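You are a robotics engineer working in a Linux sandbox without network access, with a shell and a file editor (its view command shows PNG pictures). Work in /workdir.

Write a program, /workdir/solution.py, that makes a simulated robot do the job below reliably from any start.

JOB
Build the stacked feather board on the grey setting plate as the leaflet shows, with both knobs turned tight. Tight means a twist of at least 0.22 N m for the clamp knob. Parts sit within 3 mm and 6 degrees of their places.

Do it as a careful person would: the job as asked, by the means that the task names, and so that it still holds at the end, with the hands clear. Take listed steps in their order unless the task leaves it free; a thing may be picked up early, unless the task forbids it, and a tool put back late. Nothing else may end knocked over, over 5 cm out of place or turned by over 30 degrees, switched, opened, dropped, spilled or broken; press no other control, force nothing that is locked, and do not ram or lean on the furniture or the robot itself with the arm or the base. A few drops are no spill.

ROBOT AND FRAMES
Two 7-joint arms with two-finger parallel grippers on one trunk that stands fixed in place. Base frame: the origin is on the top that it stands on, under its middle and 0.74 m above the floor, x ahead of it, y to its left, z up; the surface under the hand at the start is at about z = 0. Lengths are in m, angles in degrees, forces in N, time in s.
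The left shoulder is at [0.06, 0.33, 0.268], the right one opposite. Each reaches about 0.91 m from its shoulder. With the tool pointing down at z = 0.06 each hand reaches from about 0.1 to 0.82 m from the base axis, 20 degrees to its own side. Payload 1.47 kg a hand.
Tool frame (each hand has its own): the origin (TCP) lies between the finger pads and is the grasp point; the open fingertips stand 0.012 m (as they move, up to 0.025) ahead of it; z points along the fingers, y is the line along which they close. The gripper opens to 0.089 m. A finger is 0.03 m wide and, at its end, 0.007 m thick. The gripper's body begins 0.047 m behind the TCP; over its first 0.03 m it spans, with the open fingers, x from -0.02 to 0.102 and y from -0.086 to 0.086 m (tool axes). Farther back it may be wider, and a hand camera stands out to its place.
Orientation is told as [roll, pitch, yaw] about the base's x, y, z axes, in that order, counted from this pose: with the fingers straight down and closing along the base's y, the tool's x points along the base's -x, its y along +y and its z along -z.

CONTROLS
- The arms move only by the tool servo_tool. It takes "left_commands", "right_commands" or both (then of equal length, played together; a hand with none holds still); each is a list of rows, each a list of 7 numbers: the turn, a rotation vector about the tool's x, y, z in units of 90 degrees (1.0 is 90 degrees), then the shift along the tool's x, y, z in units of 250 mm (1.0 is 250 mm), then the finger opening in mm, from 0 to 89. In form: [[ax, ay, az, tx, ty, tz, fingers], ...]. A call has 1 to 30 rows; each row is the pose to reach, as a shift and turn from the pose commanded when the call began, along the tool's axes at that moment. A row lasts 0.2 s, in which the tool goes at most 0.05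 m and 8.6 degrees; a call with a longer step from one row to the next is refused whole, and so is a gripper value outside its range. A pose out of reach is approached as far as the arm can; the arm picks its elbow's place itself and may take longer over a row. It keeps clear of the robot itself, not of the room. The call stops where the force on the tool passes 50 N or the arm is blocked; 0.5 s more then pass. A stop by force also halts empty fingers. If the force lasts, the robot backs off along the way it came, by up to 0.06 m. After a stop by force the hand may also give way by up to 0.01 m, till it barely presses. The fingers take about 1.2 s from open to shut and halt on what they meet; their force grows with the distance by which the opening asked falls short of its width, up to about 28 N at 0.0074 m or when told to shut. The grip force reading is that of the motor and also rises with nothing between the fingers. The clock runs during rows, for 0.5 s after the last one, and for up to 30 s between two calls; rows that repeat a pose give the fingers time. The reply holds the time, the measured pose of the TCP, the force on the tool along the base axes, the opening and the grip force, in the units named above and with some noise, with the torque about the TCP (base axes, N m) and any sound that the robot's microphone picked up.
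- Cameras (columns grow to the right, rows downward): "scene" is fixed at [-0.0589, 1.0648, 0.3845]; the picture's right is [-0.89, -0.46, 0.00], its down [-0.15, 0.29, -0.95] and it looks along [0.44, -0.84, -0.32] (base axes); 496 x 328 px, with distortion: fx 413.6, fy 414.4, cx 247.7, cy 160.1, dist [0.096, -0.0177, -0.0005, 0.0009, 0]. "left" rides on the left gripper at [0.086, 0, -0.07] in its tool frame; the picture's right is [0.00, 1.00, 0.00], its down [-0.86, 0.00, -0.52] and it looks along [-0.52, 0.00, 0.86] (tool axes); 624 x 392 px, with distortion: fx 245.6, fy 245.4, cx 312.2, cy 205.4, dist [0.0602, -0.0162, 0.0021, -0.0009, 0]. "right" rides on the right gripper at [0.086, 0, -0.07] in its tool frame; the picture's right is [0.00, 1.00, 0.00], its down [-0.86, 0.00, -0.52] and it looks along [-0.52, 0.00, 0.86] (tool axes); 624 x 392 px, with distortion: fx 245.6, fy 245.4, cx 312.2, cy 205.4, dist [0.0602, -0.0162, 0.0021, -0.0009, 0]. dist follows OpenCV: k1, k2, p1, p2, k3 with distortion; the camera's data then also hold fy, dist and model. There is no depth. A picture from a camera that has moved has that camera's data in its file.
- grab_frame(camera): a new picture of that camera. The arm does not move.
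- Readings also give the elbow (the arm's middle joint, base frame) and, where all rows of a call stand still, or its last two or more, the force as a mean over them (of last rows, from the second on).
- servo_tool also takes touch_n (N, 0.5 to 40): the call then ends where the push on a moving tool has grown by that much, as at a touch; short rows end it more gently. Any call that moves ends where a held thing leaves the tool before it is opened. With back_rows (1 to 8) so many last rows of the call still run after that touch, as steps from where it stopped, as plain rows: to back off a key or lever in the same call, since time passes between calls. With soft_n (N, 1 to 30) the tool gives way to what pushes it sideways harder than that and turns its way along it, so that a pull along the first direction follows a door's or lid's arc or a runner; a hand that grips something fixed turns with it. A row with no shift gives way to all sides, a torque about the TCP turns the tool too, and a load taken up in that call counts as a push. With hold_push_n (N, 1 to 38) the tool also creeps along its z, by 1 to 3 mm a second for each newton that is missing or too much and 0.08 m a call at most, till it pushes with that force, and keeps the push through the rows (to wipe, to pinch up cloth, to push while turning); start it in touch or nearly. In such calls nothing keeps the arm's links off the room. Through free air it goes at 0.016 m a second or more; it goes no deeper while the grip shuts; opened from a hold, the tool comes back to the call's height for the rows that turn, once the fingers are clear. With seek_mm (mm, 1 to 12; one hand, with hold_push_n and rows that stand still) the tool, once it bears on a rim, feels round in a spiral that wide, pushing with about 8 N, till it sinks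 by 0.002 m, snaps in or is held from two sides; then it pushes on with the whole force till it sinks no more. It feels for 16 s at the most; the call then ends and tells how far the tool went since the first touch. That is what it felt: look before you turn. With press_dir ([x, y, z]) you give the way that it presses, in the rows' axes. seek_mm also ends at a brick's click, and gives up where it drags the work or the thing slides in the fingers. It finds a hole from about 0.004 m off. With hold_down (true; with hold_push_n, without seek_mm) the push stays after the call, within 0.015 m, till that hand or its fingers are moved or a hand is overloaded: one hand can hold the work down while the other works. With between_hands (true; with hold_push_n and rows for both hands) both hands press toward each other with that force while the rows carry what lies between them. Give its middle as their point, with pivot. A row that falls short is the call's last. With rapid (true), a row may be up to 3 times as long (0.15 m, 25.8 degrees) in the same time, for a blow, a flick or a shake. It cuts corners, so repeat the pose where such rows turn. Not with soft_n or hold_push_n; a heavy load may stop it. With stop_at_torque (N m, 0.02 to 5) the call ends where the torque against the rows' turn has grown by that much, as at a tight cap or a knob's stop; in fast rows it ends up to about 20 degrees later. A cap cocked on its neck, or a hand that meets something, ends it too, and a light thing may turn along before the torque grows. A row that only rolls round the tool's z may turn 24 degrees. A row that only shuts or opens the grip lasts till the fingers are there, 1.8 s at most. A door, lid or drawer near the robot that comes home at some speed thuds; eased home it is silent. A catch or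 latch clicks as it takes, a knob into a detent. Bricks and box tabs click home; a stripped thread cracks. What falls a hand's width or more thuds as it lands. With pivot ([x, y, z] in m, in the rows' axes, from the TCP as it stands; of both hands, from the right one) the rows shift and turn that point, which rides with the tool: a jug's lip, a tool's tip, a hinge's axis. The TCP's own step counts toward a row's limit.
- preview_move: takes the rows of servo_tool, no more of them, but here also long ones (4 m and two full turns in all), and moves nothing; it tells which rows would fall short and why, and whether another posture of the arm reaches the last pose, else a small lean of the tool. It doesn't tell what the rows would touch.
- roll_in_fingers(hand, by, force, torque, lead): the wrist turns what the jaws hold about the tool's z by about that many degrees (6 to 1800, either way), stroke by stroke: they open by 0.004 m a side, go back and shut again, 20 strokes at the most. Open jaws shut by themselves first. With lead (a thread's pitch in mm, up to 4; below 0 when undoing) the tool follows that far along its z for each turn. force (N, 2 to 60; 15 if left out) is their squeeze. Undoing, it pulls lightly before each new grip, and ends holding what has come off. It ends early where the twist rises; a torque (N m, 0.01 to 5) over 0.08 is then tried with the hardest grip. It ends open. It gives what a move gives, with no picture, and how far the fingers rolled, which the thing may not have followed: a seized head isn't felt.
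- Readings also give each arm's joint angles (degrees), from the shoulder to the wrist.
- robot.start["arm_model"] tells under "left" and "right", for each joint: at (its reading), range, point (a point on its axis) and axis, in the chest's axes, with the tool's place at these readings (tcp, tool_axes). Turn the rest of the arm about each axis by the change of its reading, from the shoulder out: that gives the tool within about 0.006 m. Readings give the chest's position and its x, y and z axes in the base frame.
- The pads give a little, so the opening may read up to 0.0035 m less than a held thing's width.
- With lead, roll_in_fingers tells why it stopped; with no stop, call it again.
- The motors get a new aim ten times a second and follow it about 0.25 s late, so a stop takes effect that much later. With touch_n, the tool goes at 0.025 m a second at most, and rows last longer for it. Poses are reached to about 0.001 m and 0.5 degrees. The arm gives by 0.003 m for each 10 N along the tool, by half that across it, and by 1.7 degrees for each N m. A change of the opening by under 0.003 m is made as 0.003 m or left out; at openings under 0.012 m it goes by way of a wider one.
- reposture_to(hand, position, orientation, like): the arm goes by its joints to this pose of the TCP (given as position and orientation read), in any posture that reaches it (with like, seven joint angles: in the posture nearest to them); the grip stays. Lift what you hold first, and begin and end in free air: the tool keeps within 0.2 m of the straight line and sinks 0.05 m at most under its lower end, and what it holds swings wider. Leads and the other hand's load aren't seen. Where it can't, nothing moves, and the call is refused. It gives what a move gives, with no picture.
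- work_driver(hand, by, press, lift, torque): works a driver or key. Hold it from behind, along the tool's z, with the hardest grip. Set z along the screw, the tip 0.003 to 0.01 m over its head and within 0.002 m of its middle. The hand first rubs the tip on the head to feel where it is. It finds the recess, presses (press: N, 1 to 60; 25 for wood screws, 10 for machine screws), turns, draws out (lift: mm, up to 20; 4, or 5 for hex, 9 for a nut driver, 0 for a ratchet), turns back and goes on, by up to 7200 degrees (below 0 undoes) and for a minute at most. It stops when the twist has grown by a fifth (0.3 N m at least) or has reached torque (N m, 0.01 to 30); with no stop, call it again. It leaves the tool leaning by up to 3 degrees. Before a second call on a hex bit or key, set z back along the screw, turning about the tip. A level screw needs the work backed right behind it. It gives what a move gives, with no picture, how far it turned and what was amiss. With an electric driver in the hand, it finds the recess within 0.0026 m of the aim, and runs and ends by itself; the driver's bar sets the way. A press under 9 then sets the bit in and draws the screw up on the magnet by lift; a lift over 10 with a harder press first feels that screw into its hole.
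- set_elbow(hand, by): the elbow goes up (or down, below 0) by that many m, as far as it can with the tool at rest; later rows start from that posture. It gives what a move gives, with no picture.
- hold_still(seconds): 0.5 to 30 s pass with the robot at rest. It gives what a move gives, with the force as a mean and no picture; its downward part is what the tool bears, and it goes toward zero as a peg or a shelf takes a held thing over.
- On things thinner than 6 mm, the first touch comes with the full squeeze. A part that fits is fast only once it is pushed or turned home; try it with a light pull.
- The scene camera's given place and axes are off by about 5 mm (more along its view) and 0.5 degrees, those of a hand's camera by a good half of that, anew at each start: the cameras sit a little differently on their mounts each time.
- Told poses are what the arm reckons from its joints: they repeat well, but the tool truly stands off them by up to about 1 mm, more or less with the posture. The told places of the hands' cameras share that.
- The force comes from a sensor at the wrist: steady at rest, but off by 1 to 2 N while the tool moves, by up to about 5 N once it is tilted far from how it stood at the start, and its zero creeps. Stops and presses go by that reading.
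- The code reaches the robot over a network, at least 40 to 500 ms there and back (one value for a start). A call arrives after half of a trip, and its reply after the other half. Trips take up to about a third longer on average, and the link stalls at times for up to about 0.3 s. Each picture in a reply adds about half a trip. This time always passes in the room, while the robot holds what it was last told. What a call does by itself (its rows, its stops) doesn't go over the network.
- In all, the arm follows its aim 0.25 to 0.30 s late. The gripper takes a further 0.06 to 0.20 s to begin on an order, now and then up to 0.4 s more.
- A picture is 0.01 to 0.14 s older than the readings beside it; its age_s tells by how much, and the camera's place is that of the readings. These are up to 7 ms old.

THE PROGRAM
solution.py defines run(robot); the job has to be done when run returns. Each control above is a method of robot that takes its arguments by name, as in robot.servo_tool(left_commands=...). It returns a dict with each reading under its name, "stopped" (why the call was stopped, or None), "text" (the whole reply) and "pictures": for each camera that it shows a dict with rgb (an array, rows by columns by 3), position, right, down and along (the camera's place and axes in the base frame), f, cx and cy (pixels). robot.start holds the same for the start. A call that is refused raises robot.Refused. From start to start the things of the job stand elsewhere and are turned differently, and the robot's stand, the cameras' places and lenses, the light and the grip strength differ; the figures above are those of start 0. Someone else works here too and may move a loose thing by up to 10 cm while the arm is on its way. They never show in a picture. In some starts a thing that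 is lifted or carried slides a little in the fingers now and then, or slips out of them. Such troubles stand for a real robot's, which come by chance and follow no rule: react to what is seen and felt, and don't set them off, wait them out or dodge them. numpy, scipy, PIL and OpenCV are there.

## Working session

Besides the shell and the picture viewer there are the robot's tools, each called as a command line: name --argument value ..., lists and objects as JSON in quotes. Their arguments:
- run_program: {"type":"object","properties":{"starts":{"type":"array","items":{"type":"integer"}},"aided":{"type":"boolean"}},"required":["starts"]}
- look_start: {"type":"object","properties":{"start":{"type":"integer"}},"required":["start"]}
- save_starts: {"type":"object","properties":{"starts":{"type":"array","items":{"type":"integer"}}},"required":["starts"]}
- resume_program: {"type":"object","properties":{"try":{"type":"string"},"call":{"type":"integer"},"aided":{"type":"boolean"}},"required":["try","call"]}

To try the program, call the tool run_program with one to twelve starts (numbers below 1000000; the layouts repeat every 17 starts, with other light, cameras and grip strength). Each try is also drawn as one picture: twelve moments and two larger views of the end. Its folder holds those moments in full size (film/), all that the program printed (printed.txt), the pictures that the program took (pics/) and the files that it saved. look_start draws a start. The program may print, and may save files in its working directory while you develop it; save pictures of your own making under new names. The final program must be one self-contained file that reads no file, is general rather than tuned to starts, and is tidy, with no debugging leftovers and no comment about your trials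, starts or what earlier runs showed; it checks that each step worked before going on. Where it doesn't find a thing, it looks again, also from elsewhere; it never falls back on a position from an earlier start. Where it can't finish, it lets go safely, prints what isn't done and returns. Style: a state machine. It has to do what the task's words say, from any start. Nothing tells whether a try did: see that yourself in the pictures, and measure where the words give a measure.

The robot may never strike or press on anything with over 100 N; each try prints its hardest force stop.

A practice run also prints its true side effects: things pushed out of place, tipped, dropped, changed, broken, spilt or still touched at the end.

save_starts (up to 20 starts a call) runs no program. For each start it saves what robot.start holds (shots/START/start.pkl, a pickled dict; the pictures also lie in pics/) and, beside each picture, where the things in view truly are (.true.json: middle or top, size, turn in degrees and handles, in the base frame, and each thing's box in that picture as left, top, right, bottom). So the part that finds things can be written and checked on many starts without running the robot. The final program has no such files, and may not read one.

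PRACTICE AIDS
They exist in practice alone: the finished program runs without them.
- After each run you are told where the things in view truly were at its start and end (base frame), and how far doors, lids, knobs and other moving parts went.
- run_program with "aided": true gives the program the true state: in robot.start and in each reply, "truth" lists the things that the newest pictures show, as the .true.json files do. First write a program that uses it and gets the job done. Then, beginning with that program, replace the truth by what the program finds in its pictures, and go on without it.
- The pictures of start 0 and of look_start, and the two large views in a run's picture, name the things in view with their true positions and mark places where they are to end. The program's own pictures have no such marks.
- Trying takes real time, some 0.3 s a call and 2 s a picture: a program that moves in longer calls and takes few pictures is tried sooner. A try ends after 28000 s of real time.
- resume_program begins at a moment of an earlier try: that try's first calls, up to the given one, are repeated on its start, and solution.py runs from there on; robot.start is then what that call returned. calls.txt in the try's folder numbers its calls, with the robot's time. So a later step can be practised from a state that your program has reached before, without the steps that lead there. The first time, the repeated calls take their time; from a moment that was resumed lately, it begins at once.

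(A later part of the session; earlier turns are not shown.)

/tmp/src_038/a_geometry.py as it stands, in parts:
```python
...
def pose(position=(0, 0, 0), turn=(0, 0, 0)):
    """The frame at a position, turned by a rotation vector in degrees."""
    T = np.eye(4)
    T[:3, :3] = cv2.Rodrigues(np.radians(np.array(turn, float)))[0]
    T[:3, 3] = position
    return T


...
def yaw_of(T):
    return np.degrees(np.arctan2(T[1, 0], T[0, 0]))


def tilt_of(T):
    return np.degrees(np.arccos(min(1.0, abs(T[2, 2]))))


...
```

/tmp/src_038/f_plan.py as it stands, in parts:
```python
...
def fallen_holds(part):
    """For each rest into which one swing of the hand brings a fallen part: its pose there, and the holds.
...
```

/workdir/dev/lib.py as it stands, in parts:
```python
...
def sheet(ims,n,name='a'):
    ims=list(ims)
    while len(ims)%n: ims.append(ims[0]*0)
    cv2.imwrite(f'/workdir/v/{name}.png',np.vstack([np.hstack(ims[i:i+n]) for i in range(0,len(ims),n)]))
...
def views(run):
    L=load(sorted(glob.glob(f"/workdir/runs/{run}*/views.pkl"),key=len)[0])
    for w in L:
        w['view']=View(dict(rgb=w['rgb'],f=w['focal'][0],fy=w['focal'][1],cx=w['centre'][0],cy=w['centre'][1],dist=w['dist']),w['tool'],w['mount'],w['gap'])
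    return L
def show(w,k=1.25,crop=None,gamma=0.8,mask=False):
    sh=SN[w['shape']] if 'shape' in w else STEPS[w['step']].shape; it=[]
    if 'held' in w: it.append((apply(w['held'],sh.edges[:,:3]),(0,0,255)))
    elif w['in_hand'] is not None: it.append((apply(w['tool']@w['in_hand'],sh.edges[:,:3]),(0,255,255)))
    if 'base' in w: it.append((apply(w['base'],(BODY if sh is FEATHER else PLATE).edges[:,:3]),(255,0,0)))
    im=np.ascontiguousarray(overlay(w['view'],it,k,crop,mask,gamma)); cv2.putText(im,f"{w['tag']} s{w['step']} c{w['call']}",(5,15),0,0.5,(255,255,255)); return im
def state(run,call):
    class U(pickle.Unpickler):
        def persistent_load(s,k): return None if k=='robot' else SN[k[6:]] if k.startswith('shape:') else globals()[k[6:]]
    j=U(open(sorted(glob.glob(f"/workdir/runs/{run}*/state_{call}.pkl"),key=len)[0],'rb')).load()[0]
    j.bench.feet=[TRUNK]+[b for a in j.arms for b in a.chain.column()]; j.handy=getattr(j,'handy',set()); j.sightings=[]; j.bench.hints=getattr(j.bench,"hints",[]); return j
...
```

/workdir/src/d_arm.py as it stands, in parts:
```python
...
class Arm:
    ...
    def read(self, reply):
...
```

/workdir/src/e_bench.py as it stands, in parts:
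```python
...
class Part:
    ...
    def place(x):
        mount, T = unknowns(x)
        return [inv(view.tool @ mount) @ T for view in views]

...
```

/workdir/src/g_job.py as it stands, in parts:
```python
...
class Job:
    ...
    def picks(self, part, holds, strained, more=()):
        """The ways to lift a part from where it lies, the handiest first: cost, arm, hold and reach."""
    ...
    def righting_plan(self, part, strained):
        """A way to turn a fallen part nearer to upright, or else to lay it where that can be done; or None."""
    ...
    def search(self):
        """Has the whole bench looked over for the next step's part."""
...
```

run_program --starts '[61,69,73,74,75,76,77,78,79,80,81,82]' --aided true

```text
start 61: the program ran to its end; ended at 1457 s after 769 calls; force stops 0; side effects: none; picture: runs/040_start61/film.png
truly, at the start (base frame, m): mitre bar middle [0.447, 0.592, 0.045], turned -88.0 degrees; feather board body middle [0.154, 0.808, 0.01], turned -101.0 degrees; feather middle [0.372, 0.345, 0.008], turned -22.0 degrees; feather middle [0.147, 0.598, 0.008], turned -100.0 degrees; feather middle [0.44, 0.289, 0.008], turned -116.0 degrees; feather middle [0.305, 0.222, 0.008], turned -23.0 degrees; feather middle [0.164, 0.483, 0.008], turned -155.0 degrees; feather board body middle [0.39, 0.837, 0.01], turned -105.0 degrees; feather middle [0.142, 0.267, 0.008], turned 178.0 degrees; feather middle [0.441, 0.113, 0.008], turned -108.0 degrees; feather middle [0.536, 0.175, 0.008], turned 78.0 degrees; feather middle [0.35, 0.095, 0.008], turned 175.0 degrees; feather middle [0.254, 0.356, 0.008], turned -103.0 degrees; spacer middle [0.222, 0.508, 0.014], turned 93.0 degrees; spacer middle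 [0.492, 0.644, 0.014], turned 178.0 degrees; clamp knob middle [0.482, 0.415, 0.013], turned 88.0 degrees
truly, at the end (base frame, m): mitre bar middle [0.35, 0.57, 0.053], turned -90.0 degrees; feather board body middle [0.342, 0.57, 0.074], turned -90.0 degrees; feather middle [0.288, 0.569, 0.029], turned -91.0 degrees; feather middle [0.289, 0.601, 0.029], turned -91.0 degrees; feather middle [0.289, 0.602, 0.076], turned -92.0 degrees; feather middle [0.288, 0.57, 0.076], turned -92.0 degrees; feather board body middle [0.342, 0.569, 0.028], turned -90.0 degrees; feather middle [0.288, 0.538, 0.076], turned -91.0 degrees; feather middle [0.289, 0.634, 0.076], turned -92.0 degrees; feather middle [0.288, 0.633, 0.029], turned -91.0 degrees; feather middle [0.288, 0.507, 0.076], turned -92.0 degrees; spacer middle [0.35, 0.648, 0.051], turned 167.0 degrees; clamp knob middle [0.35, 0.649, 0.096], turned 91.0 degrees; clamp knob middle [0.35, 0.493, 0.096], turned 34.0 degrees; leg middle [0.332, -0.436, 0.022], turned -87.0 degrees; feather board leaflet middle [0.638, 0.559, 0.133], turned -93.0 degrees

start 69: the program ran to its end; ended at 1507 s after 809 calls; force stops 0; side effects: none; picture: runs/040_start69/film.png
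truly, at the start (base frame, m): mitre bar middle [0.463, 0.31, 0.045], turned -85.0 degrees; feather board body middle [0.219, 0.496, 0.01], turned 37.0 degrees; feather middle [0.522, -0.13, 0.008], turned 85.0 degrees; feather middle [0.211, 0.354, 0.008], turned -71.0 degrees; feather middle [0.343, 0.042, 0.008], turned 68.0 degrees; feather middle [0.473, -0.05, 0.008], turned 174.0 degrees; feather middle [0.224, -0.09, 0.008], turned -52.0 degrees; feather board body middle [0.415, 0.524, 0.01], turned -99.0 degrees; feather middle [0.317, -0.139, 0.008], turned 16.0 degrees; feather middle [0.482, 0.139, 0.008], turned 166.0 degrees; feather middle [0.207, 0.106, 0.008], turned -25.0 degrees; feather middle [0.619, 0.044, 0.008], turned 129.0 degrees; feather middle [0.389, -0.079, 0.008], turned -178.0 degrees; spacer middle [0.446, 0.013, 0.014], turned 41.0 degrees; spacer middle [0.417, 0.078, 0.014], turned 53.0 degrees; clamp knob middle [0.161, 0.233, 0.013], turned -126.0 degrees
truly, at the end (base frame, m): mitre bar middle [0.35, 0.27, 0.053], turned -90.0 degrees; feather board body middle [0.342, 0.269, 0.074], turned -90.0 degrees; feather middle [0.288, 0.301, 0.076], turned -91.0 degrees; feather middle [0.289, 0.237, 0.029], turned -91.0 degrees; feather middle [0.289, 0.333, 0.076], turned -91.0 degrees; feather middle [0.289, 0.301, 0.029], turned -91.0 degrees; feather middle [0.289, 0.333, 0.029], turned -91.0 degrees; feather board body middle [0.342, 0.269, 0.028], turned -90.0 degrees; feather middle [0.288, 0.237, 0.076], turned -91.0 degrees; feather middle [0.289, 0.27, 0.076], turned -91.0 degrees; feather middle [0.289, 0.269, 0.029], turned -91.0 degrees; feather middle [0.288, 0.205, 0.076], turned -91.0 degrees; feather middle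 [0.289, 0.205, 0.029], turned -91.0 degrees; spacer middle [0.35, 0.192, 0.051], turned 39.0 degrees; spacer middle [0.35, 0.348, 0.051], turned 82.0 degrees; clamp knob middle [0.349, 0.191, 0.096], turned -134.0 degrees

start 73: the program ran to its end; ended at 1274 s after 708 calls; force stops 0; side effects: none; picture: runs/040_start73/film.png
truly, at the start (base frame, m): mitre bar middle [0.46, 0.478, 0.045], turned -93.0 degrees; feather board body middle [0.2, 0.742, 0.01], turned -53.0 degrees; feather middle [0.121, 0.465, 0.008], turned -122.0 degrees; feather middle [0.265, 0.215, 0.008], turned -87.0 degrees; feather middle [0.346, 0.116, 0.008], turned -137.0 degrees; feather middle [0.203, 0.362, 0.008], turned -2.0 degrees; feather board body middle [0.539, 0.782, 0.01], turned -19.0 degrees; feather middle [0.205, 0.045, 0.008], turned -29.0 degrees; feather middle [0.374, 0.243, 0.008], turned 179.0 degrees; feather middle [0.464, 0.124, 0.008], turned 97.0 degrees; feather middle [0.541, 0.172, 0.008], turned -154.0 degrees; feather middle [0.469, 0.3, 0.008], turned -89.0 degrees; spacer middle [0.499, 0.617, 0.014], turned -9.0 degrees; spacer middle [0.3, 0.31, 0.014], turned 46.0 degrees; clamp knob middle [0.516, 0.045, 0.013], turned 60.0 degrees; clamp knob middle [0.284, 0.009, 0.013], turned -81.0 degrees
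truly, at the end (base frame, m): mitre bar middle [0.35, 0.471, 0.053], turned -90.0 degrees; feather board body middle [0.343, 0.47, 0.028], turned -90.0 degrees; feather middle [0.289, 0.47, 0.076], turned -91.0 degrees; feather middle [0.289, 0.502, 0.076], turned -91.0 degrees; feather middle [0.289, 0.503, 0.029], turned -91.0 degrees; feather middle [0.29, 0.406, 0.029], turned -91.0 degrees; feather middle [0.289, 0.406, 0.076], turned -91.0 degrees; feather board body middle [0.342, 0.47, 0.074], turned -90.0 degrees; feather middle [0.289, 0.534, 0.076], turned -91.0 degrees; feather middle [0.289, 0.438, 0.029], turned -91.0 degrees; feather middle [0.289, 0.438, 0.076], turned -91.0 degrees; feather middle [0.289, 0.535, 0.029], turned -92.0 degrees; feather middle [0.289, 0.471, 0.029], turned -91.0 degrees; spacer middle [0.35, 0.548, 0.051], turned 76.0 degrees; clamp knob middle [0.35, 0.55, 0.096], turned 91.0 degrees; clamp knob middle [0.35, 0.392, 0.096], turned -50.0 degrees

start 74: the program ran to its end; ended at 1274 s after 779 calls; force stops 0; side effects: none; picture: runs/040_start74/film.png
truly, at the start (base frame, m): mitre bar middle [0.425, 0.271, 0.045], turned -100.0 degrees; feather board body middle [0.153, 0.487, 0.01], turned -89.0 degrees; feather middle [0.246, -0.027, 0.008], turned -52.0 degrees; feather middle [0.136, 0.143, 0.008], turned 115.0 degrees; feather middle [0.184, -0.096, 0.008], turned -89.0 degrees; feather middle [0.265, 0.055, 0.008], turned -176.0 degrees; feather middle [0.546, -0.08, 0.008], turned -93.0 degrees; feather board body middle [0.361, 0.497, 0.01], turned 106.0 degrees; feather middle [0.168, 0.293, 0.008], turned -50.0 degrees; feather middle [0.142, 0.077, 0.008], turned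 -2.0 degrees; feather middle [0.381, -0.007, 0.008], turned -175.0 degrees; feather middle [0.266, -0.111, 0.008], turned -150.0 degrees; feather middle [0.325, -0.224, 0.008], turned 34.0 degrees; spacer middle [0.424, 0.119, 0.014], turned 169.0 degrees; spacer middle [0.091, -0.032, 0.014], turned -123.0 degrees; clamp knob middle [0.367, 0.084, 0.013], turned -35.0 degrees
truly, at the end (base frame, m): mitre bar middle [0.3, 0.22, 0.053], turned -90.0 degrees; feather board body middle [0.293, 0.221, 0.074], turned -90.0 degrees; feather middle [0.239, 0.221, 0.029], turned -91.0 degrees; feather middle [0.239, 0.156, 0.076], turned -90.0 degrees; feather middle [0.24, 0.285, 0.029], turned -91.0 degrees; feather middle [0.239, 0.284, 0.076], turned -90.0 degrees; feather middle [0.239, 0.253, 0.076], turned -91.0 degrees; feather board body middle [0.293, 0.22, 0.028], turned -91.0 degrees; feather middle [0.24, 0.221, 0.076], turned -91.0 degrees; feather middle [0.239, 0.157, 0.029], turned -92.0 degrees; feather middle [0.239, 0.189, 0.029], turned -92.0 degrees; feather middle [0.239, 0.253, 0.029], turned -91.0 degrees; feather middle [0.24, 0.188, 0.076], turned -90.0 degrees; spacer middle [0.3, 0.298, 0.051], turned 170.0 degrees; spacer middle [0.3, 0.142, 0.051], turned -151.0 degrees; clamp knob middle [0.301, 0.142, 0.096], turned -11.0 degrees

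start 75: the program ran to its end; ended at 1625 s after 972 calls; force stops 0; side effects: none; picture: runs/040_start75/film.png
truly, at the start (base frame, m): mitre bar middle [0.489, 0.125, 0.045], turned -84.0 degrees; feather board body middle [0.264, 0.364, 0.01], turned -91.0 degrees; feather middle [0.173, 0.087, 0.008], turned 98.0 degrees; feather middle [0.288, -0.166, 0.008], turned 32.0 degrees; feather middle [0.24, -0.063, 0.008], turned 42.0 degrees; feather middle [0.546, -0.328, 0.008], turned -157.0 degrees; feather middle [0.328, -0.261, 0.008], turned 109.0 degrees; feather board body middle [0.421, 0.406, 0.01], turned -105.0 degrees; feather middle [0.435, -0.249, 0.008], turned -58.0 degrees; feather middle [0.494, -0.141, 0.008], turned -41.0 degrees; feather middle [0.35, -0.093, 0.008], turned 103.0 degrees; feather middle [0.478, -0.022, 0.008], turned -15.0 degrees; feather middle [0.527, -0.25, 0.008], turned -49.0 degrees; spacer middle [0.17, 0.018, 0.014], turned -114.0 degrees; spacer middle [0.157, -0.161, 0.014], turned 149.0 degrees; clamp knob middle [0.397, -0.16, 0.013], turned 17.0 degrees
truly, at the end (base frame, m): mitre bar middle [0.35, 0.12, 0.053], turned -90.0 degrees; feather board body middle [0.344, 0.12, 0.074], turned -90.0 degrees; feather middle [0.289, 0.056, 0.029], turned -91.0 degrees; feather middle [0.289, 0.088, 0.029], turned -91.0 degrees; feather middle [0.29, 0.12, 0.076], turned -91.0 degrees; feather middle [0.291, 0.185, 0.076], turned -92.0 degrees; feather middle [0.289, 0.12, 0.029], turned -91.0 degrees; feather board body middle [0.343, 0.12, 0.028], turned -90.0 degrees; feather middle [0.289, 0.184, 0.029], turned -91.0 degrees; feather middle [0.289, 0.152, 0.029], turned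 -91.0 degrees; feather middle [0.29, 0.089, 0.076], turned -91.0 degrees; feather middle [0.289, 0.056, 0.076], turned -91.0 degrees; feather middle [0.29, 0.152, 0.076], turned -91.0 degrees; spacer middle [0.35, 0.198, 0.051], turned -52.0 degrees; spacer middle [0.35, 0.042, 0.051], turned 177.0 degrees; clamp knob middle [0.351, 0.199, 0.096], turned 30.0 degrees

start 76: the program ran to its end; ended at 1106 s after 627 calls; force stops 0; side effects: none; picture: runs/040_start76/film.png
truly, at the start (base frame, m): mitre bar middle [0.451, -0.015, 0.045], turned -79.0 degrees; feather board body middle [0.187, 0.188, 0.01], turned -98.0 degrees; feather middle [0.238, -0.186, 0.008], turned -128.0 degrees; feather middle [0.205, 0.002, 0.008], turned -175.0 degrees; feather middle [0.141, 0.03, 0.008], turned 175.0 degrees; feather middle [0.351, -0.328, 0.008], turned -86.0 degrees; feather middle [0.461, -0.216, 0.008], turned -34.0 degrees; feather board body middle [0.377, 0.203, 0.01], turned -41.0 degrees; feather middle [0.158, -0.15, 0.008], turned 18.0 degrees; feather middle [0.518, -0.335, 0.008], turned -42.0 degrees; feather middle [0.279, -0.268, 0.008], turned 102.0 degrees; feather middle [0.3, -0.398, 0.008], turned -175.0 degrees; spacer middle [0.454, -0.482, 0.014], turned -156.0 degrees; spacer middle [0.512, 0.041, 0.014], turned 81.0 degrees; clamp knob middle [0.425, -0.291, 0.013], turned -14.0 degrees; feather board leaflet middle [0.644, -0.03, 0.133], turned -90.0 degrees
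truly, at the end (base frame, m): mitre bar middle [0.35, -0.03, 0.053], turned -90.0 degrees; feather board body middle [0.343, -0.029, 0.074], turned -91.0 degrees; feather middle [0.29, 0.035, 0.076], turned -92.0 degrees; feather middle [0.29, 0.003, 0.076], turned -91.0 degrees; feather middle [0.289, -0.093, 0.029], turned -91.0 degrees; feather middle [0.289, 0.003, 0.029], turned -91.0 degrees; feather middle [0.289, -0.03, 0.029], turned -91.0 degrees; feather board body middle [0.342, -0.03, 0.028], turned -90.0 degrees; feather middle [0.29, -0.029, 0.076], turned -91.0 degrees; feather middle [0.289, -0.062, 0.029], turned -91.0 degrees; feather middle [0.289, -0.061, 0.076], turned -91.0 degrees; feather middle [0.289, -0.093, 0.076], turned -92.0 degrees; feather middle [0.289, 0.035, 0.029], turned -91.0 degrees; spacer middle [0.35, 0.048, 0.051], turned -98.0 degrees; spacer middle [0.35, -0.108, 0.051], turned -38.0 degrees; clamp knob middle [0.351, 0.048, 0.096], turned -10.0 degrees

start 77: the program ran to its end; ended at 1163 s after 646 calls; force stops 0; side effects: none; picture: runs/040_start77/film.png
truly, at the start (base frame, m): mitre bar middle [0.457, 0.625, 0.045], turned -104.0 degrees; feather board body middle [0.119, 0.697, 0.01], turned -7.0 degrees; feather middle [0.224, 0.442, 0.008], turned 38.0 degrees; feather middle [0.325, 0.223, 0.008], turned -24.0 degrees; feather middle [0.098, 0.422, 0.008], turned -45.0 degrees; feather middle [0.302, 0.373, 0.008], turned 17.0 degrees; feather middle [0.141, 0.257, 0.008], turned 157.0 degrees; feather board body middle [0.412, 0.842, 0.01], turned -86.0 degrees; feather middle [0.501, 0.322, 0.008], turned 21.0 degrees; feather middle [0.398, 0.196, 0.008], turned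 -173.0 degrees; feather middle [0.408, 0.335, 0.008], turned 151.0 degrees; feather middle [0.241, 0.118, 0.008], turned 139.0 degrees; spacer middle [0.437, 0.418, 0.014], turned 41.0 degrees; spacer middle [0.492, 0.466, 0.014], turned -158.0 degrees; clamp knob middle [0.475, 0.218, 0.013], turned 9.0 degrees; clamp knob middle [0.586, 0.203, 0.013], turned 136.0 degrees
truly, at the end (base frame, m): mitre bar middle [0.35, 0.57, 0.053], turned -90.0 degrees; feather board body middle [0.342, 0.57, 0.074], turned -90.0 degrees; feather middle [0.289, 0.603, 0.076], turned -91.0 degrees; feather middle [0.289, 0.54, 0.029], turned -92.0 degrees; feather middle [0.288, 0.507, 0.076], turned -92.0 degrees; feather middle [0.289, 0.508, 0.029], turned -92.0 degrees; feather middle [0.288, 0.538, 0.076], turned -91.0 degrees; feather board body middle [0.343, 0.571, 0.028], turned -91.0 degrees; feather middle [0.289, 0.635, 0.076], turned -91.0 degrees; feather middle [0.291, 0.636, 0.029], turned -92.0 degrees; feather middle [0.29, 0.572, 0.029], turned -92.0 degrees; feather middle [0.289, 0.571, 0.076], turned -91.0 degrees; feather middle [0.29, 0.604, 0.029], turned -92.0 degrees; clamp knob middle [0.351, 0.493, 0.096], turned 23.0 degrees; clamp knob middle [0.349, 0.649, 0.096], turned 171.0 degrees; leg middle [0.332, -0.436, 0.022], turned -87.0 degrees

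start 78: the program ran to its end; ended at 1018 s after 601 calls; force stops 0; side effects: none; picture: runs/040_start78/film.png
truly, at the start (base frame, m): mitre bar middle [0.447, 0.592, 0.045], turned -88.0 degrees; feather board body middle [0.154, 0.808, 0.01], turned -102.0 degrees; feather middle [0.372, 0.345, 0.008], turned -22.0 degrees; feather middle [0.147, 0.598, 0.008], turned -100.0 degrees; feather middle [0.44, 0.289, 0.008], turned -116.0 degrees; feather middle [0.305, 0.222, 0.008], turned -23.0 degrees; feather middle [0.164, 0.483, 0.008], turned -155.0 degrees; feather board body middle [0.39, 0.837, 0.01], turned -105.0 degrees; feather middle [0.142, 0.267, 0.008], turned 178.0 degrees; feather middle [0.441, 0.113, 0.008], turned -109.0 degrees; feather middle [0.536, 0.175, 0.008], turned 78.0 degrees; feather middle [0.35, 0.095, 0.008], turned 175.0 degrees; feather middle [0.254, 0.355, 0.008], turned -103.0 degrees; spacer middle [0.222, 0.508, 0.014], turned 93.0 degrees; spacer middle [0.492, 0.643, 0.014], turned 178.0 degrees; clamp knob middle [0.483, 0.415, 0.013], turned 88.0 degrees
truly, at the end (base frame, m): mitre bar middle [0.35, 0.571, 0.053], turned -90.0 degrees; feather board body middle [0.343, 0.57, 0.074], turned -90.0 degrees; feather middle [0.288, 0.506, 0.029], turned -91.0 degrees; feather middle [0.289, 0.57, 0.029], turned -91.0 degrees; feather middle [0.289, 0.602, 0.029], turned -91.0 degrees; feather middle [0.29, 0.634, 0.076], turned -91.0 degrees; feather middle [0.29, 0.538, 0.076], turned -91.0 degrees; feather board body middle [0.343, 0.57, 0.028], turned -90.0 degrees; feather middle [0.29, 0.506, 0.076], turned -92.0 degrees; feather middle [0.288, 0.538, 0.029], turned -91.0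 degrees; feather middle [0.29, 0.602, 0.076], turned -91.0 degrees; feather middle [0.289, 0.634, 0.029], turned -91.0 degrees; feather middle [0.289, 0.57, 0.076], turned -91.0 degrees; spacer middle [0.35, 0.648, 0.051], turned 91.0 degrees; clamp knob middle [0.35, 0.65, 0.096], turned 94.0 degrees; clamp knob middle [0.351, 0.493, 0.096], turned 23.0 degrees

start 79: the program ran to its end; ended at 1240 s after 747 calls; force stops 0; side effects: none; picture: runs/040_start79/film.png
truly, at the start (base frame, m): mitre bar middle [0.456, 0.042, 0.045], turned -100.0 degrees; feather board body middle [0.261, 0.302, 0.01], turned 170.0 degrees; feather middle [0.115, 0.007, 0.008], turned 128.0 degrees; feather middle [0.392, -0.193, 0.008], turned -89.0 degrees; feather middle [0.359, -0.075, 0.008], turned 80.0 degrees; feather middle [0.346, -0.304, 0.008], turned -64.0 degrees; feather board body middle [0.514, 0.393, 0.01], turned -152.0 degrees; feather middle [0.209, -0.263, 0.008], turned 74.0 degrees; feather middle [0.275, -0.178, 0.008], turned 15.0 degrees; feather middle [0.569, -0.354, 0.008], turned -176.0 degrees; feather middle [0.505, -0.279, 0.008], turned -145.0 degrees; feather middle [0.241, -0.398, 0.008], turned -99.0 degrees; clamp knob middle [0.346, -0.374, 0.013], turned -52.0 degrees; clamp knob middle [0.438, -0.127, 0.013], turned -142.0 degrees; handle knob middle [0.33, -0.573, 0.076], turned -90.0 degrees; feather board leaflet middle [0.626, 0.059, 0.133], turned -83.0 degrees
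truly, at the end (base frame, m): mitre bar middle [0.35, 0.07, 0.053], turned -90.0 degrees; feather board body middle [0.342, 0.07, 0.028], turned -90.0 degrees; feather middle [0.289, 0.039, 0.076], turned -92.0 degrees; feather middle [0.288, 0.038, 0.029], turned -91.0 degrees; feather middle [0.29, 0.102, 0.076], turned -91.0 degrees; feather middle [0.288, 0.006, 0.029], turned -91.0 degrees; feather board body middle [0.343, 0.07, 0.074], turned -91.0 degrees; feather middle [0.289, 0.07, 0.076], turned -91.0 degrees; feather middle [0.29, 0.134, 0.076], turned -92.0 degrees; feather middle [0.288, 0.102, 0.029], turned -91.0 degrees; feather middle [0.288, 0.134, 0.029], turned -92.0 degrees; spacer middle [0.349, -0.008, 0.051], turned -141.0 degrees; spacer middle [0.35, 0.148, 0.051], turned 90.0 degrees; clamp knob middle [0.349, -0.008, 0.096], turned -157.0 degrees; pusher handle middle [0.33, -0.67, 0.092], turned -90.0 degrees; handle knob middle [0.33, -0.573, 0.076], turned -90.0 degrees

start 80: the program ran to its end; ended at 1132 s after 689 calls; force stops 0; side effects: none; picture: runs/040_start80/film.png
truly, at the start (base frame, m): mitre bar middle [0.392, 0.235, 0.045], turned -87.0 degrees; feather board body middle [0.213, 0.482, 0.01], turned -124.0 degrees; feather middle [0.376, -0.024, 0.008], turned 151.0 degrees; feather middle [0.125, -0.1, 0.008], turned -119.0 degrees; feather middle [0.23, -0.07, 0.008], turned 122.0 degrees; feather board body middle [0.401, 0.504, 0.01], turned -102.0 degrees; feather middle [0.403, -0.132, 0.008], turned 57.0 degrees; feather middle [0.269, 0.053, 0.008], turned 138.0 degrees; feather middle [0.607, -0.052, 0.008], turned 103.0 degrees; feather middle [0.479, -0.063, 0.008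], turned -153.0 degrees; feather middle [0.307, -0.14, 0.008], turned -139.0 degrees; spacer middle [0.178, 0.237, 0.014], turned -163.0 degrees; spacer middle [0.364, 0.045, 0.014], turned 46.0 degrees; clamp knob middle [0.455, 0.208, 0.013], turned -155.0 degrees; clamp knob middle [0.326, -0.213, 0.013], turned -47.0 degrees; feather board leaflet middle [0.594, 0.22, 0.133], turned -90.0 degrees
truly, at the end (base frame, m): mitre bar middle [0.3, 0.221, 0.053], turned -90.0 degrees; feather board body middle [0.294, 0.22, 0.074], turned -91.0 degrees; feather middle [0.24, 0.189, 0.076], turned -92.0 degrees; feather middle [0.241, 0.284, 0.076], turned -91.0 degrees; feather middle [0.239, 0.252, 0.029], turned -91.0 degrees; feather middle [0.239, 0.156, 0.029], turned -91.0 degrees; feather middle [0.24, 0.157, 0.076], turned -91.0 degrees; feather board body middle [0.293, 0.22, 0.028], turned -90.0 degrees; feather middle [0.239, 0.188, 0.029], turned -91.0 degrees; feather middle [0.24, 0.252, 0.076], turned -91.0 degrees; feather middle [0.24, 0.221, 0.076], turned -91.0 degrees; feather middle [0.239, 0.22, 0.029], turned -91.0 degrees; feather middle [0.239, 0.284, 0.029], turned -91.0 degrees; spacer middle [0.3, 0.142, 0.051], turned -98.0 degrees; clamp knob middle [0.299, 0.143, 0.096], turned 166.0 degrees; clamp knob middle [0.301, 0.298, 0.096], turned -43.0 degrees

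start 81: the program ran to its end; ended at 1534 s after 852 calls; force stops 0; side effects: none; picture: runs/040_start81/film.png
truly, at the start (base frame, m): mitre bar middle [0.423, 0.236, 0.045], turned -102.0 degrees; feather board body middle [0.125, 0.485, 0.01], turned 10.0 degrees; feather middle [0.108, 0.152, 0.008], turned -64.0 degrees; feather middle [0.175, -0.22, 0.008], turned 75.0 degrees; feather middle [0.171, -0.02, 0.008], turned -107.0 degrees; feather middle [0.355, 0.058, 0.008], turned 122.0 degrees; feather middle [0.437, -0.247, 0.008], turned -105.0 degrees; feather board body middle [0.378, 0.497, 0.01], turned 178.0 degrees; feather middle [0.13, 0.051, 0.008], turned -42.0 degrees; feather middle [0.19, 0.213, 0.008], turned -125.0 degrees; feather middle [0.26, -0.034, 0.008], turned -4.0 degrees; feather middle [0.373, -0.149, 0.008], turned -115.0 degrees; feather middle [0.259, -0.218, 0.008], turned 57.0 degrees; spacer middle [0.428, 0.089, 0.014], turned -159.0 degrees; spacer middle [0.326, -0.005, 0.014], turned -128.0 degrees; clamp knob middle [0.338, -0.083, 0.013], turned -85.0 degrees
truly, at the end (base frame, m): mitre bar middle [0.3, 0.22, 0.053], turned -90.0 degrees; feather board body middle [0.292, 0.22, 0.074], turned -90.0 degrees; feather middle [0.238, 0.22, 0.076], turned -90.0 degrees; feather middle [0.239, 0.156, 0.076], turned -91.0 degrees; feather middle [0.239, 0.252, 0.029], turned -91.0 degrees; feather middle [0.238, 0.188, 0.076], turned -91.0 degrees; feather middle [0.239, 0.22, 0.029], turned -91.0 degrees; feather board body middle [0.293, 0.22, 0.028], turned -90.0 degrees; feather middle [0.238, 0.284, 0.076], turned -91.0 degrees; feather middle [0.239, 0.155, 0.029], turned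 -90.0 degrees; feather middle [0.239, 0.188, 0.029], turned -90.0 degrees; feather middle [0.239, 0.284, 0.029], turned -91.0 degrees; feather middle [0.238, 0.252, 0.076], turned -91.0 degrees; spacer middle [0.3, 0.298, 0.051], turned -130.0 degrees; spacer middle [0.3, 0.142, 0.051], turned -128.0 degrees; clamp knob middle [0.3, 0.297, 0.096], turned -80.0 degrees

start 82: the program ran to its end; ended at 1518 s after 751 calls; force stops 0; side effects: none; picture: runs/040_start82/film.png
truly, at the start (base frame, m): mitre bar middle [0.436, 0.296, 0.045], turned -93.0 degrees; feather board body middle [0.197, 0.519, 0.01], turned -65.0 degrees; feather middle [0.246, -0.092, 0.008], turned 5.0 degrees; feather middle [0.175, 0.228, 0.008], turned 9.0 degrees; feather middle [0.282, 0.03, 0.008], turned 170.0 degrees; feather middle [0.164, -0.161, 0.008], turned 179.0 degrees; feather middle [0.47, -0.002, 0.008], turned -68.0 degrees; feather board body middle [0.452, 0.563, 0.01], turned -87.0 degrees; feather middle [0.083, 0.217, 0.008], turned -167.0 degrees; feather middle [0.119, 0.07, 0.008], turned -138.0 degrees; feather middle [0.492, 0.116, 0.008], turned 84.0 degrees; feather middle [0.404, 0.003, 0.008], turned -12.0 degrees; feather middle [0.353, 0.079, 0.008], turned -161.0 degrees; spacer middle [0.369, -0.184, 0.014], turned 57.0 degrees; spacer middle [0.572, -0.073, 0.014], turned -154.0 degrees; clamp knob middle [0.492, 0.348, 0.013], turned 173.0 degrees
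truly, at the end (base frame, m): mitre bar middle [0.35, 0.27, 0.053], turned 90.0 degrees; feather board body middle [0.344, 0.27, 0.074], turned -90.0 degrees; feather middle [0.289, 0.206, 0.029], turned -91.0 degrees; feather middle [0.289, 0.206, 0.076], turned -91.0 degrees; feather middle [0.29, 0.302, 0.076], turned -91.0 degrees; feather middle [0.29, 0.27, 0.076], turned -91.0 degrees; feather middle [0.289, 0.302, 0.029], turned -91.0 degrees; feather board body middle [0.342, 0.27, 0.028], turned -90.0 degrees; feather middle [0.29, 0.238, 0.076], turned -91.0 degrees; feather middle [0.289, 0.27, 0.029], turned -91.0 degrees; feather middle [0.29, 0.334, 0.076], turned -91.0 degrees; feather middle [0.288, 0.238, 0.029], turned -91.0 degrees; feather middle [0.289, 0.334, 0.029], turned -91.0 degrees; spacer middle [0.35, 0.192, 0.051], turned -152.0 degrees; clamp knob middle [0.35, 0.349, 0.096], turned 130.0 degrees; clamp knob middle [0.351, 0.192, 0.096], turned -14.0 degrees
```

```bash
cd /workdir; ./fl 040; grep -h "  z [0-9]" runs/040_*/log.txt | sed 's/.*  \([0-9.]*\)  z/\1 z/' | sort | sed -n '1p;$p'
```

```text
== 040_start61
  1x line_up: the mitre bar does not go in
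  2x line_up: the feather has slid in the fingers
  1x set_down: the left hand was stopped (the held thing left the tool
  1x take: the knob has been moved
  1x The feather board is built.
== 040_start69
  1x take: the right hand was stopped (the held thing left the tool
  2x approach: the left arm has no clear route
  1x take: the feather is not between the fingers
  1x line_up: the feather has slid in the fingers
  1x take: the left hand was stopped (the held thing left the tool
  1x The feather board is built.
== 040_start73
  1x approach: the left arm has no clear route
  1x The feather board is built.
== 040_start74
  1x take: the body has been moved
  2x approach: the right arm could not bring the feather to its place
  1x line_up: the feather does not go in
  1x line_up: the feather has slid in the fingers
  1x The feather board is built.
== 040_start75
  1x lower: the feather has slid in the fingers
  1x take: the left hand was stopped (the held thing left the tool
  2x line_up: the feather has slid in the fingers
  1x take: the right hand was stopped (the held thing left the tool
  1x set_down: the knob does not stand where it was put
  4x approach: the knob is not where it was
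  1x The feather board is built.
== 040_start76
  1x The feather board is built.
== 040_start77
  1x The feather board is built.
== 040_start78
  1x The feather board is built.
== 040_start79
  1x line_up: the feather has slid in the fingers
  1x carry: the right arm was stopped (the held thing left the tool
  1x The feather board is built.
== 040_start80
  2x approach: the right arm could not bring the feather to its place
  1x take: the feather is out of reach this way
  1x The feather board is built.
== 040_start81
  1x approach: the right arm has no clear route
  1x line_up: the body has slid in the fingers
  2x enter: the feather has slid in the fingers
  1x approach: the right arm could not bring the feather to its place
  1x carry: the right arm was stopped (the held thing left the tool
  1x take: the feather is not between the fingers
  1x The feather board is built.
== 040_start82
  1x line_up: the feather has slid in the fingers
  1x carry: the left arm was stopped (the held thing left the tool
  1x The feather board is built.
0.39 z 82.9
0.59 z 84.3
```

```bash
cd /workdir; grep -n "" runs/040_start75/log.txt | sed -n '/right hand was stopped/,$p' | cut -c1-200 | head -90
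```

```text
162:take: the right hand was stopped (stopped in row 7 (right hand): the held thing left the tool; the commanded pose is now the measured one)
163:[recover call 609 t 962]
164:[choose call 613 t 966]
165:   fallen []
166:[choose call 619 t 977]
167:[choose call 619 t 977]
168:   fallen [-0.42, -0.42]
169:[choose call 625 t 990]
170:   fallen []
171:[choose call 631 t 1005]
172:   fallen []
173:[choose call 640 t 1022]
174:   None  knob [108. 169.] left [ 52. -52.  24. 163.  12.  81. 151.] gap 16 lean 15 15  
175:   see knob [0.11 0.17] d 4.0 seen 1.00 match 0.46
176:   see knob [0.11 0.17] d 4.4 seen 1.00 match 0.48
177:   close [ 0.59 -0.55] -2.6 1.00 0.39
178:   gap 42.0 41 True [-0.34  0.04  0.24]
179:   set down [-0.3   0.35 -0.16] False gap 42.0
180:   see knob [0.3  0.28] d 2.3 seen 1.00 match 0.37
181:set_down: the knob does not stand where it was put
182:[recover call 662 t 1051]
183:[choose call 665 t 1053]
184:   fallen []
185:[choose call 671 t 1065]
186:   (1, 78.0)  knob [296. 272.] left [ 14. -45.  -0. 164.  -0.  62.  85.] gap 12 lean 0 0  
187:   see knob [0.3  0.27] d 4.8 seen 1.00 match 0.38
188:approach: the knob is not where it was
189:[recover call 676 t 1069]
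190:[choose call 679 t 1070]
191:   fallen []
192:[choose call 686 t 1084]
193:   (1, 78.0)  knob [295. 272.] left [ 14. -45.  -0. 164.   0.  62. 121.] gap 13 lean 0 0  
194:   see knob [0.3  0.27] d 4.6 seen 1.00 match 0.38
195:approach: the knob is not where it was
196:[recover call 691 t 1087]
197:[choose call 694 t 1088]
198:   fallen [0.62]
199:   fallen [0.58, 0.58]
200:   lies [299.04 275.79   9.52] [ 0. -0.  1.] []
201:[choose call 707 t 1115]
202:   None fallen knob [299. 275.] right [ 82.  43. -21.  67.  15.  72. 167.] gap 8 lean 0 0  
203:   gap 42.0 41 True [0.28 0.05 0.22]
204:   set down [-0.35  0.45  0.42] False gap 42.0
205:[choose call 726 t 1152]
206:   fallen []
207:[choose call 734 t 1168]
208:   (1, 78.0)  knob [324. 280.] left [ 11. -38.  -0. 160.  -0.  58. 101.] gap 19 lean 0 0  
209:   see knob [0.32 0.28] d 3.2 seen 1.00 match 0.41
210:approach: the knob is not where it was
211:[recover call 739 t 1171]
212:[choose call 742 t 1173]
213:   fallen []
214:[choose call 749 t 1186]
215:   (1, 78.0)  knob [317. 278.] left [ 12. -40.  -0. 161.   0.  59. 141.] gap 10 lean 0 0  
216:   see knob [0.32 0.28] d 4.5 seen 1.00 match 0.46
217:   see knob [0.32 0.28] d 2.6 seen 1.00 match 0.15
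218:approach: the knob is not where it was
219:[recover call 756 t 1192]
220:[choose call 759 t 1194]
221:   fallen [0.61]
222:   fallen [0.6, 0.6]
223:   lies [320.89 280.52   9.52] [-0. -0.  1.] []
224:[choose call 772 t 1221]
225:   None fallen knob [321. 281.] right [ 67.  45.   0.  62.  -0.  74. -28.] gap 19 lean 0 0  
226:   gap 42.0 41 True [ 0.34 -0.36  0.02]
227:   set down [ 0.5  -0.01  0.42] False gap 42.0
228:[choose call 791 t 1253]
229:   fallen [0.62, -0.04]
230:   fallen [0.59, 0.59]
231:   lies [321.83 279.8    9.52] [-0. -0.  1.] []
232:[choose call 805 t 1283]
233:   None fallen knob [322. 280.] right [ 67.  45.   0.  62.  -0.  74. -27.] gap 18 lean 0 0  
234:   gap 42.0 41 True [ 0.07  0.06 -0.08]
235:   set down [ 0.3  -0.31  1.22] True gap 42.0
236:[choose call 824 t 1317]
237:   fallen [0.61, 0.02]
238:[choose call 832 t 1332]
239:[choose call 832 t 1332]
240:   fallen []
241:[choose call 838 t 1346]
242:   fallen [0.35, 0.45]
243:   fallen [0.61, 0.61]
244:   lies [322.19 280.52   9.52] [-0. -0.  1.] []
245:[choose call 850 t 1373]
246:   None fallen knob [322. 280.] left [ -34.   17.   31.  118.   11.  102. -160.] gap 14 lean 58 32  
247:   gap 42.0 41 True [ 0.5  -0.27 -0.32]
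248:   set down [0.06 0.02 1.16] True gap 42.0
249:[choose call 867 t 1404]
250:   fallen [0.74, 0.2, 0.15, -0.12, -0.12]
251:   fallen [0.62, 0.62]
```

```bash
cd /workdir/dev; cat > x75.py <<'E'
exec(open('lib.py').read())
for c in (707,772,805,850):
    j=state('040_start75',c); p=[p for p in j.bench.loose if p.fallen][0]
    print('--',c,p.middle,p.pose[2,:3],yaw_of(p.pose))
    for lying,holds in fallen_holds(p):
        pk=list(itertools.islice(j.picks(p,holds,True),8))
        print('  rest',-lying[2,:3],len(holds),[(a.hand[0],round(c_,1),round(tilt_of(r.goal)),int(r.strained)) for c_,a,h,r in pk])
    for st in (False,True):
        t=time.time(); pl=j.righting_plan(p,st); print('  ',st,pl and (pl.arm.hand,round(tilt_of(pl.pick.goal)),round(tilt_of(pl.place.goal)),pl.target[:3,3],-pl.target[2,:3],yaw_of(pl.target)),round(time.time()-t,1))
E
OMP_NUM_THREADS=1 python x75.py
```

```text
-- 707 [0.299 0.276 0.01 ] [-0.  0. -1.] 1.5135935998253565
  rest [ 0.808  0.589 -0.   ] 10 []
  rest [-0. -0.  1.] 196 [('r', np.float64(1.1), 0, 0), ('r', np.float64(0.0), 0, 0), ('r', np.float64(0.8), 0, 0), ('r', np.float64(1.7), 0, 0), ('l', np.float64(1.4), 0, 0), ('l', np.float64(2.0), 0, 1), ('l', np.float64(1.1), 0, 0), ('l', np.float64(2.0), 0, 0)]
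   False ('right', 0, 0, array([0.32 , 0.28 , 0.025]), array([-0., -0.,  1.]), np.float64(-120.00000000000001)) 0.6
   True ('right', 0, 0, array([0.32 , 0.28 , 0.025]), array([-0., -0.,  1.]), np.float64(-120.00000000000001)) 0.5
-- 772 [0.321 0.281 0.01 ] [ 0.  0. -1.] 94.86877651070705
  rest [ 0.808  0.589 -0.   ] 10 []
  rest [-0. -0.  1.] 196 [('r', np.float64(1.5), 0, 0), ('r', np.float64(0.0), 0, 0), ('r', np.float64(1.1), 0, 0), ('r', np.float64(0.7), 0, 0), ('l', np.float64(1.6), 0, 0), ('l', np.float64(1.5), 0, 0), ('l', np.float64(2.8), 0, 0), ('l', np.float64(1.4), 0, 0)]
   False ('right', 0, 0, array([0.32 , 0.28 , 0.025]), array([-0., -0.,  1.]), np.float64(-120.00000000000001)) 0.5
   True ('right', 0, 0, array([0.32 , 0.28 , 0.025]), array([-0., -0.,  1.]), np.float64(-120.00000000000001)) 0.5
-- 805 [0.322 0.28  0.01 ] [ 0.  0. -1.] 93.72691927719886
  rest [ 0.808  0.589 -0.   ] 10 []
  rest [-0. -0.  1.] 196 [('r', np.float64(1.6), 0, 0), ('r', np.float64(0.0), 0, 0), ('r', np.float64(1.1), 0, 0), ('r', np.float64(1.1), 0, 0), ('l', np.float64(1.7), 0, 0), ('l', np.float64(1.8), 0, 0), ('l', np.float64(2.9), 0, 0), ('l', np.float64(1.4), 0, 0)]
   False ('right', 0, 0, array([0.32 , 0.28 , 0.025]), array([-0., -0.,  1.]), np.float64(-120.00000000000001)) 0.5
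   True ('right', 0, 0, array([0.32 , 0.28 , 0.025]), array([-0., -0.,  1.]), np.float64(-120.00000000000001)) 0.5
-- 850 [0.322 0.281 0.01 ] [ 0.  0. -1.] -120.95452197682859
  rest [ 0.808  0.589 -0.   ] 10 [('l', np.float64(9.3), 58, 0), ('l', np.float64(9.3), 50, 0), ('l', np.float64(9.9), 40, 0), ('l', np.float64(12.4), 40, 0), ('l', np.float64(19.2), 58, 0), ('l', np.float64(19.2), 50, 0), ('l', np.float64(19.3), 40, 0), ('l', np.float64(19.9), 40, 0)]
  rest [-0. -0.  1.] 196 [('r', np.float64(0.8), 0, 0), ('r', np.float64(1.1), 0, 0), ('r', np.float64(0.0), 0, 0), ('r', np.float64(1.6), 0, 0), ('l', np.float64(1.6), 0, 0), ('l', np.float64(1.6), 0, 0), ('l', np.float64(2.9), 0, 0), ('l', np.float64(1.4), 0, 0)]
   False ('left', 58, 32, array([0.28 , 0.3  , 0.019]), array([ 0.808,  0.589, -0.   ]), np.float64(-23.930590146634458)) 1.3
   True ('left', 58, 32, array([0.28 , 0.3  , 0.019]), array([ 0.808,  0.589, -0.   ]), np.float64(-23.930590146634458)) 1.3
```

```bash
cd /workdir; python - <<'E'
import glob,re,collections,numpy as np
D=collections.defaultdict(list)
for f in sorted(glob.glob('runs/03[4-9]*/log.txt')+glob.glob('runs/04*/log.txt')):
    cur=None
    for l in open(f):
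        m=re.search(r'(mitre bar|body|feather|spacer|knob) \[.*(left|right) \[.*lean (\d+)',l)
        if m: cur=m.group(1); lean=int(m.group(3))
        m=re.match(r'   close \[(.*)\] (\S+) (\S+) (\S+)',l)
        if m: D[cur].append((float(m.group(4)),float(m.group(3)),lean,f[5:-8]))
for k,v in D.items():
    v=sorted(x for x in v if x[1]>0.3); print(k,len(v),np.percentile([x[0] for x in v],[5,10,25,50,75]),v[:14])
E
```

```text
mitre bar 66 [0.9425 0.95   0.97   0.98   0.99  ] [(0.92, 0.65, 0, '037_start53'), (0.92, 0.66, 0, '034_start11'), (0.93, 0.65, 0, '040_start69'), (0.94, 0.82, 0, '036_start39'), (0.95, 0.69, 0, '037_start58'), (0.95, 0.74, 0, '034_start7'), (0.95, 0.78, 0, '036_start40'), (0.95, 0.81, 0, '034_start7'), (0.96, 0.64, 0, '040_start78'), (0.96, 0.67, 0, '040_start74'), (0.96, 0.73, 0, '037_start57'), (0.97, 0.69, 0, '034_start10'), (0.97, 0.69, 0, '036_start46'), (0.97, 0.71, 0, '034_start15')]
body 146 [0.5925 0.665  0.81   0.875  0.93  ] [(0.04, 0.76, 0, '037_start51'), (0.09, 0.78, 0, '040_start74'), (0.11, 0.84, 0, '034_start4'), (0.53, 0.84, 0, '037_start56'), (0.57, 0.83, 0, '037_start59'), (0.57, 0.84, 0, '034_start11'), (0.58, 0.84, 0, '034_start7'), (0.59, 0.84, 0, '037_start55'), (0.6, 0.82, 0, '037_start57'), (0.6, 0.85, 0, '036_start45'), (0.61, 0.84, 0, '036_start44'), (0.63, 0.84, 0, '035_start8'), (0.63, 0.84, 0, '040_start76'), (0.64, 0.84, 0, '036_start43')]
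feather 767 [0.71 0.75 0.82 0.87 0.93] [(0.0, 1.0, 0, '035_start27'), (0.02, 1.0, 0, '035_start31'), (0.02, 1.0, 0, '036_start49'), (0.04, 1.0, 0, '034_start1'), (0.04, 1.0, 0, '036_start38'), (0.04, 1.0, 0, '037_start50'), (0.1, 1.0, 0, '034_start14'), (0.1, 1.0, 0, '037_start55'), (0.15, 1.0, 0, '037_start59'), (0.22, 1.0, 0, '034_start15'), (0.5, 1.0, 28, '034_start15'), (0.56, 1.0, 40, '035_start8'), (0.58, 1.0, 40, '036_start42'), (0.58, 1.0, 40, '040_start76')]
spacer 173 [0.78 0.89 0.96 0.98 0.99] [(0.07, 1.0, 0, '036_start46'), (0.07, 1.0, 28, '034_start12'), (0.08, 1.0, 0, '036_start41'), (0.11, 1.0, 0, '034_start10'), (0.62, 1.0, 0, '035_start32'), (0.67, 1.0, 0, '037_start57'), (0.72, 1.0, 0, '036_start43'), (0.77, 1.0, 0, '036_start43'), (0.78, 1.0, 0, '036_start45'), (0.78, 1.0, 0, '040_start79'), (0.79, 1.0, 40, '040_start79'), (0.8, 1.0, 40, '036_start45'), (0.84, 1.0, 0, '040_start79'), (0.84, 1.0, 28, '034_start15')]
knob 109 [0.498 0.53  0.58  0.62  0.67 ] [(0.09, 1.0, 0, '040_start61'), (0.2, 1.0, 0, '036_start41'), (0.39, 1.0, 15, '040_start75'), (0.43, 1.0, 0, '036_start48'), (0.46, 1.0, 28, '035_start8'), (0.49, 1.0, 0, '036_start41'), (0.51, 1.0, 0, '036_start46'), (0.51, 1.0, 0, '037_start52'), (0.53, 1.0, 0, '035_start34'), (0.53, 1.0, 0, '037_start52'), (0.53, 1.0, 0, '040_start69'), (0.53, 1.0, 28, '040_start76'), (0.54, 1.0, 0, '035_start35'), (0.54, 1.0, 0, '036_start45')]
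```

```bash
cd /workdir/dev; cat > x75b.py <<'E'
exec(open('lib.py').read())
L=views('040_start75'); W=[w for w in L if 630<w['call']<690 and w['tag'] in('hunt','approach','close','down')]
print([(w['tag'],w['call']) for w in W])
good=[w for w in L if w['tag']=='close' and w['shape']=='knob' and w['call']>860][:2]
sheet([show(w,0.9) for w in W[:7]+good],3)
E
OMP_NUM_THREADS=1 python x75b.py
```

```text
[('hunt', 631), ('hunt', 631), ('hunt', 631), ('hunt', 640), ('hunt', 640), ('hunt', 640), ('approach', 645), ('close', 651), ('down', 662), ('hunt', 671), ('hunt', 671), ('hunt', 671), ('approach', 676), ('hunt', 686), ('hunt', 686), ('hunt', 686)]
```

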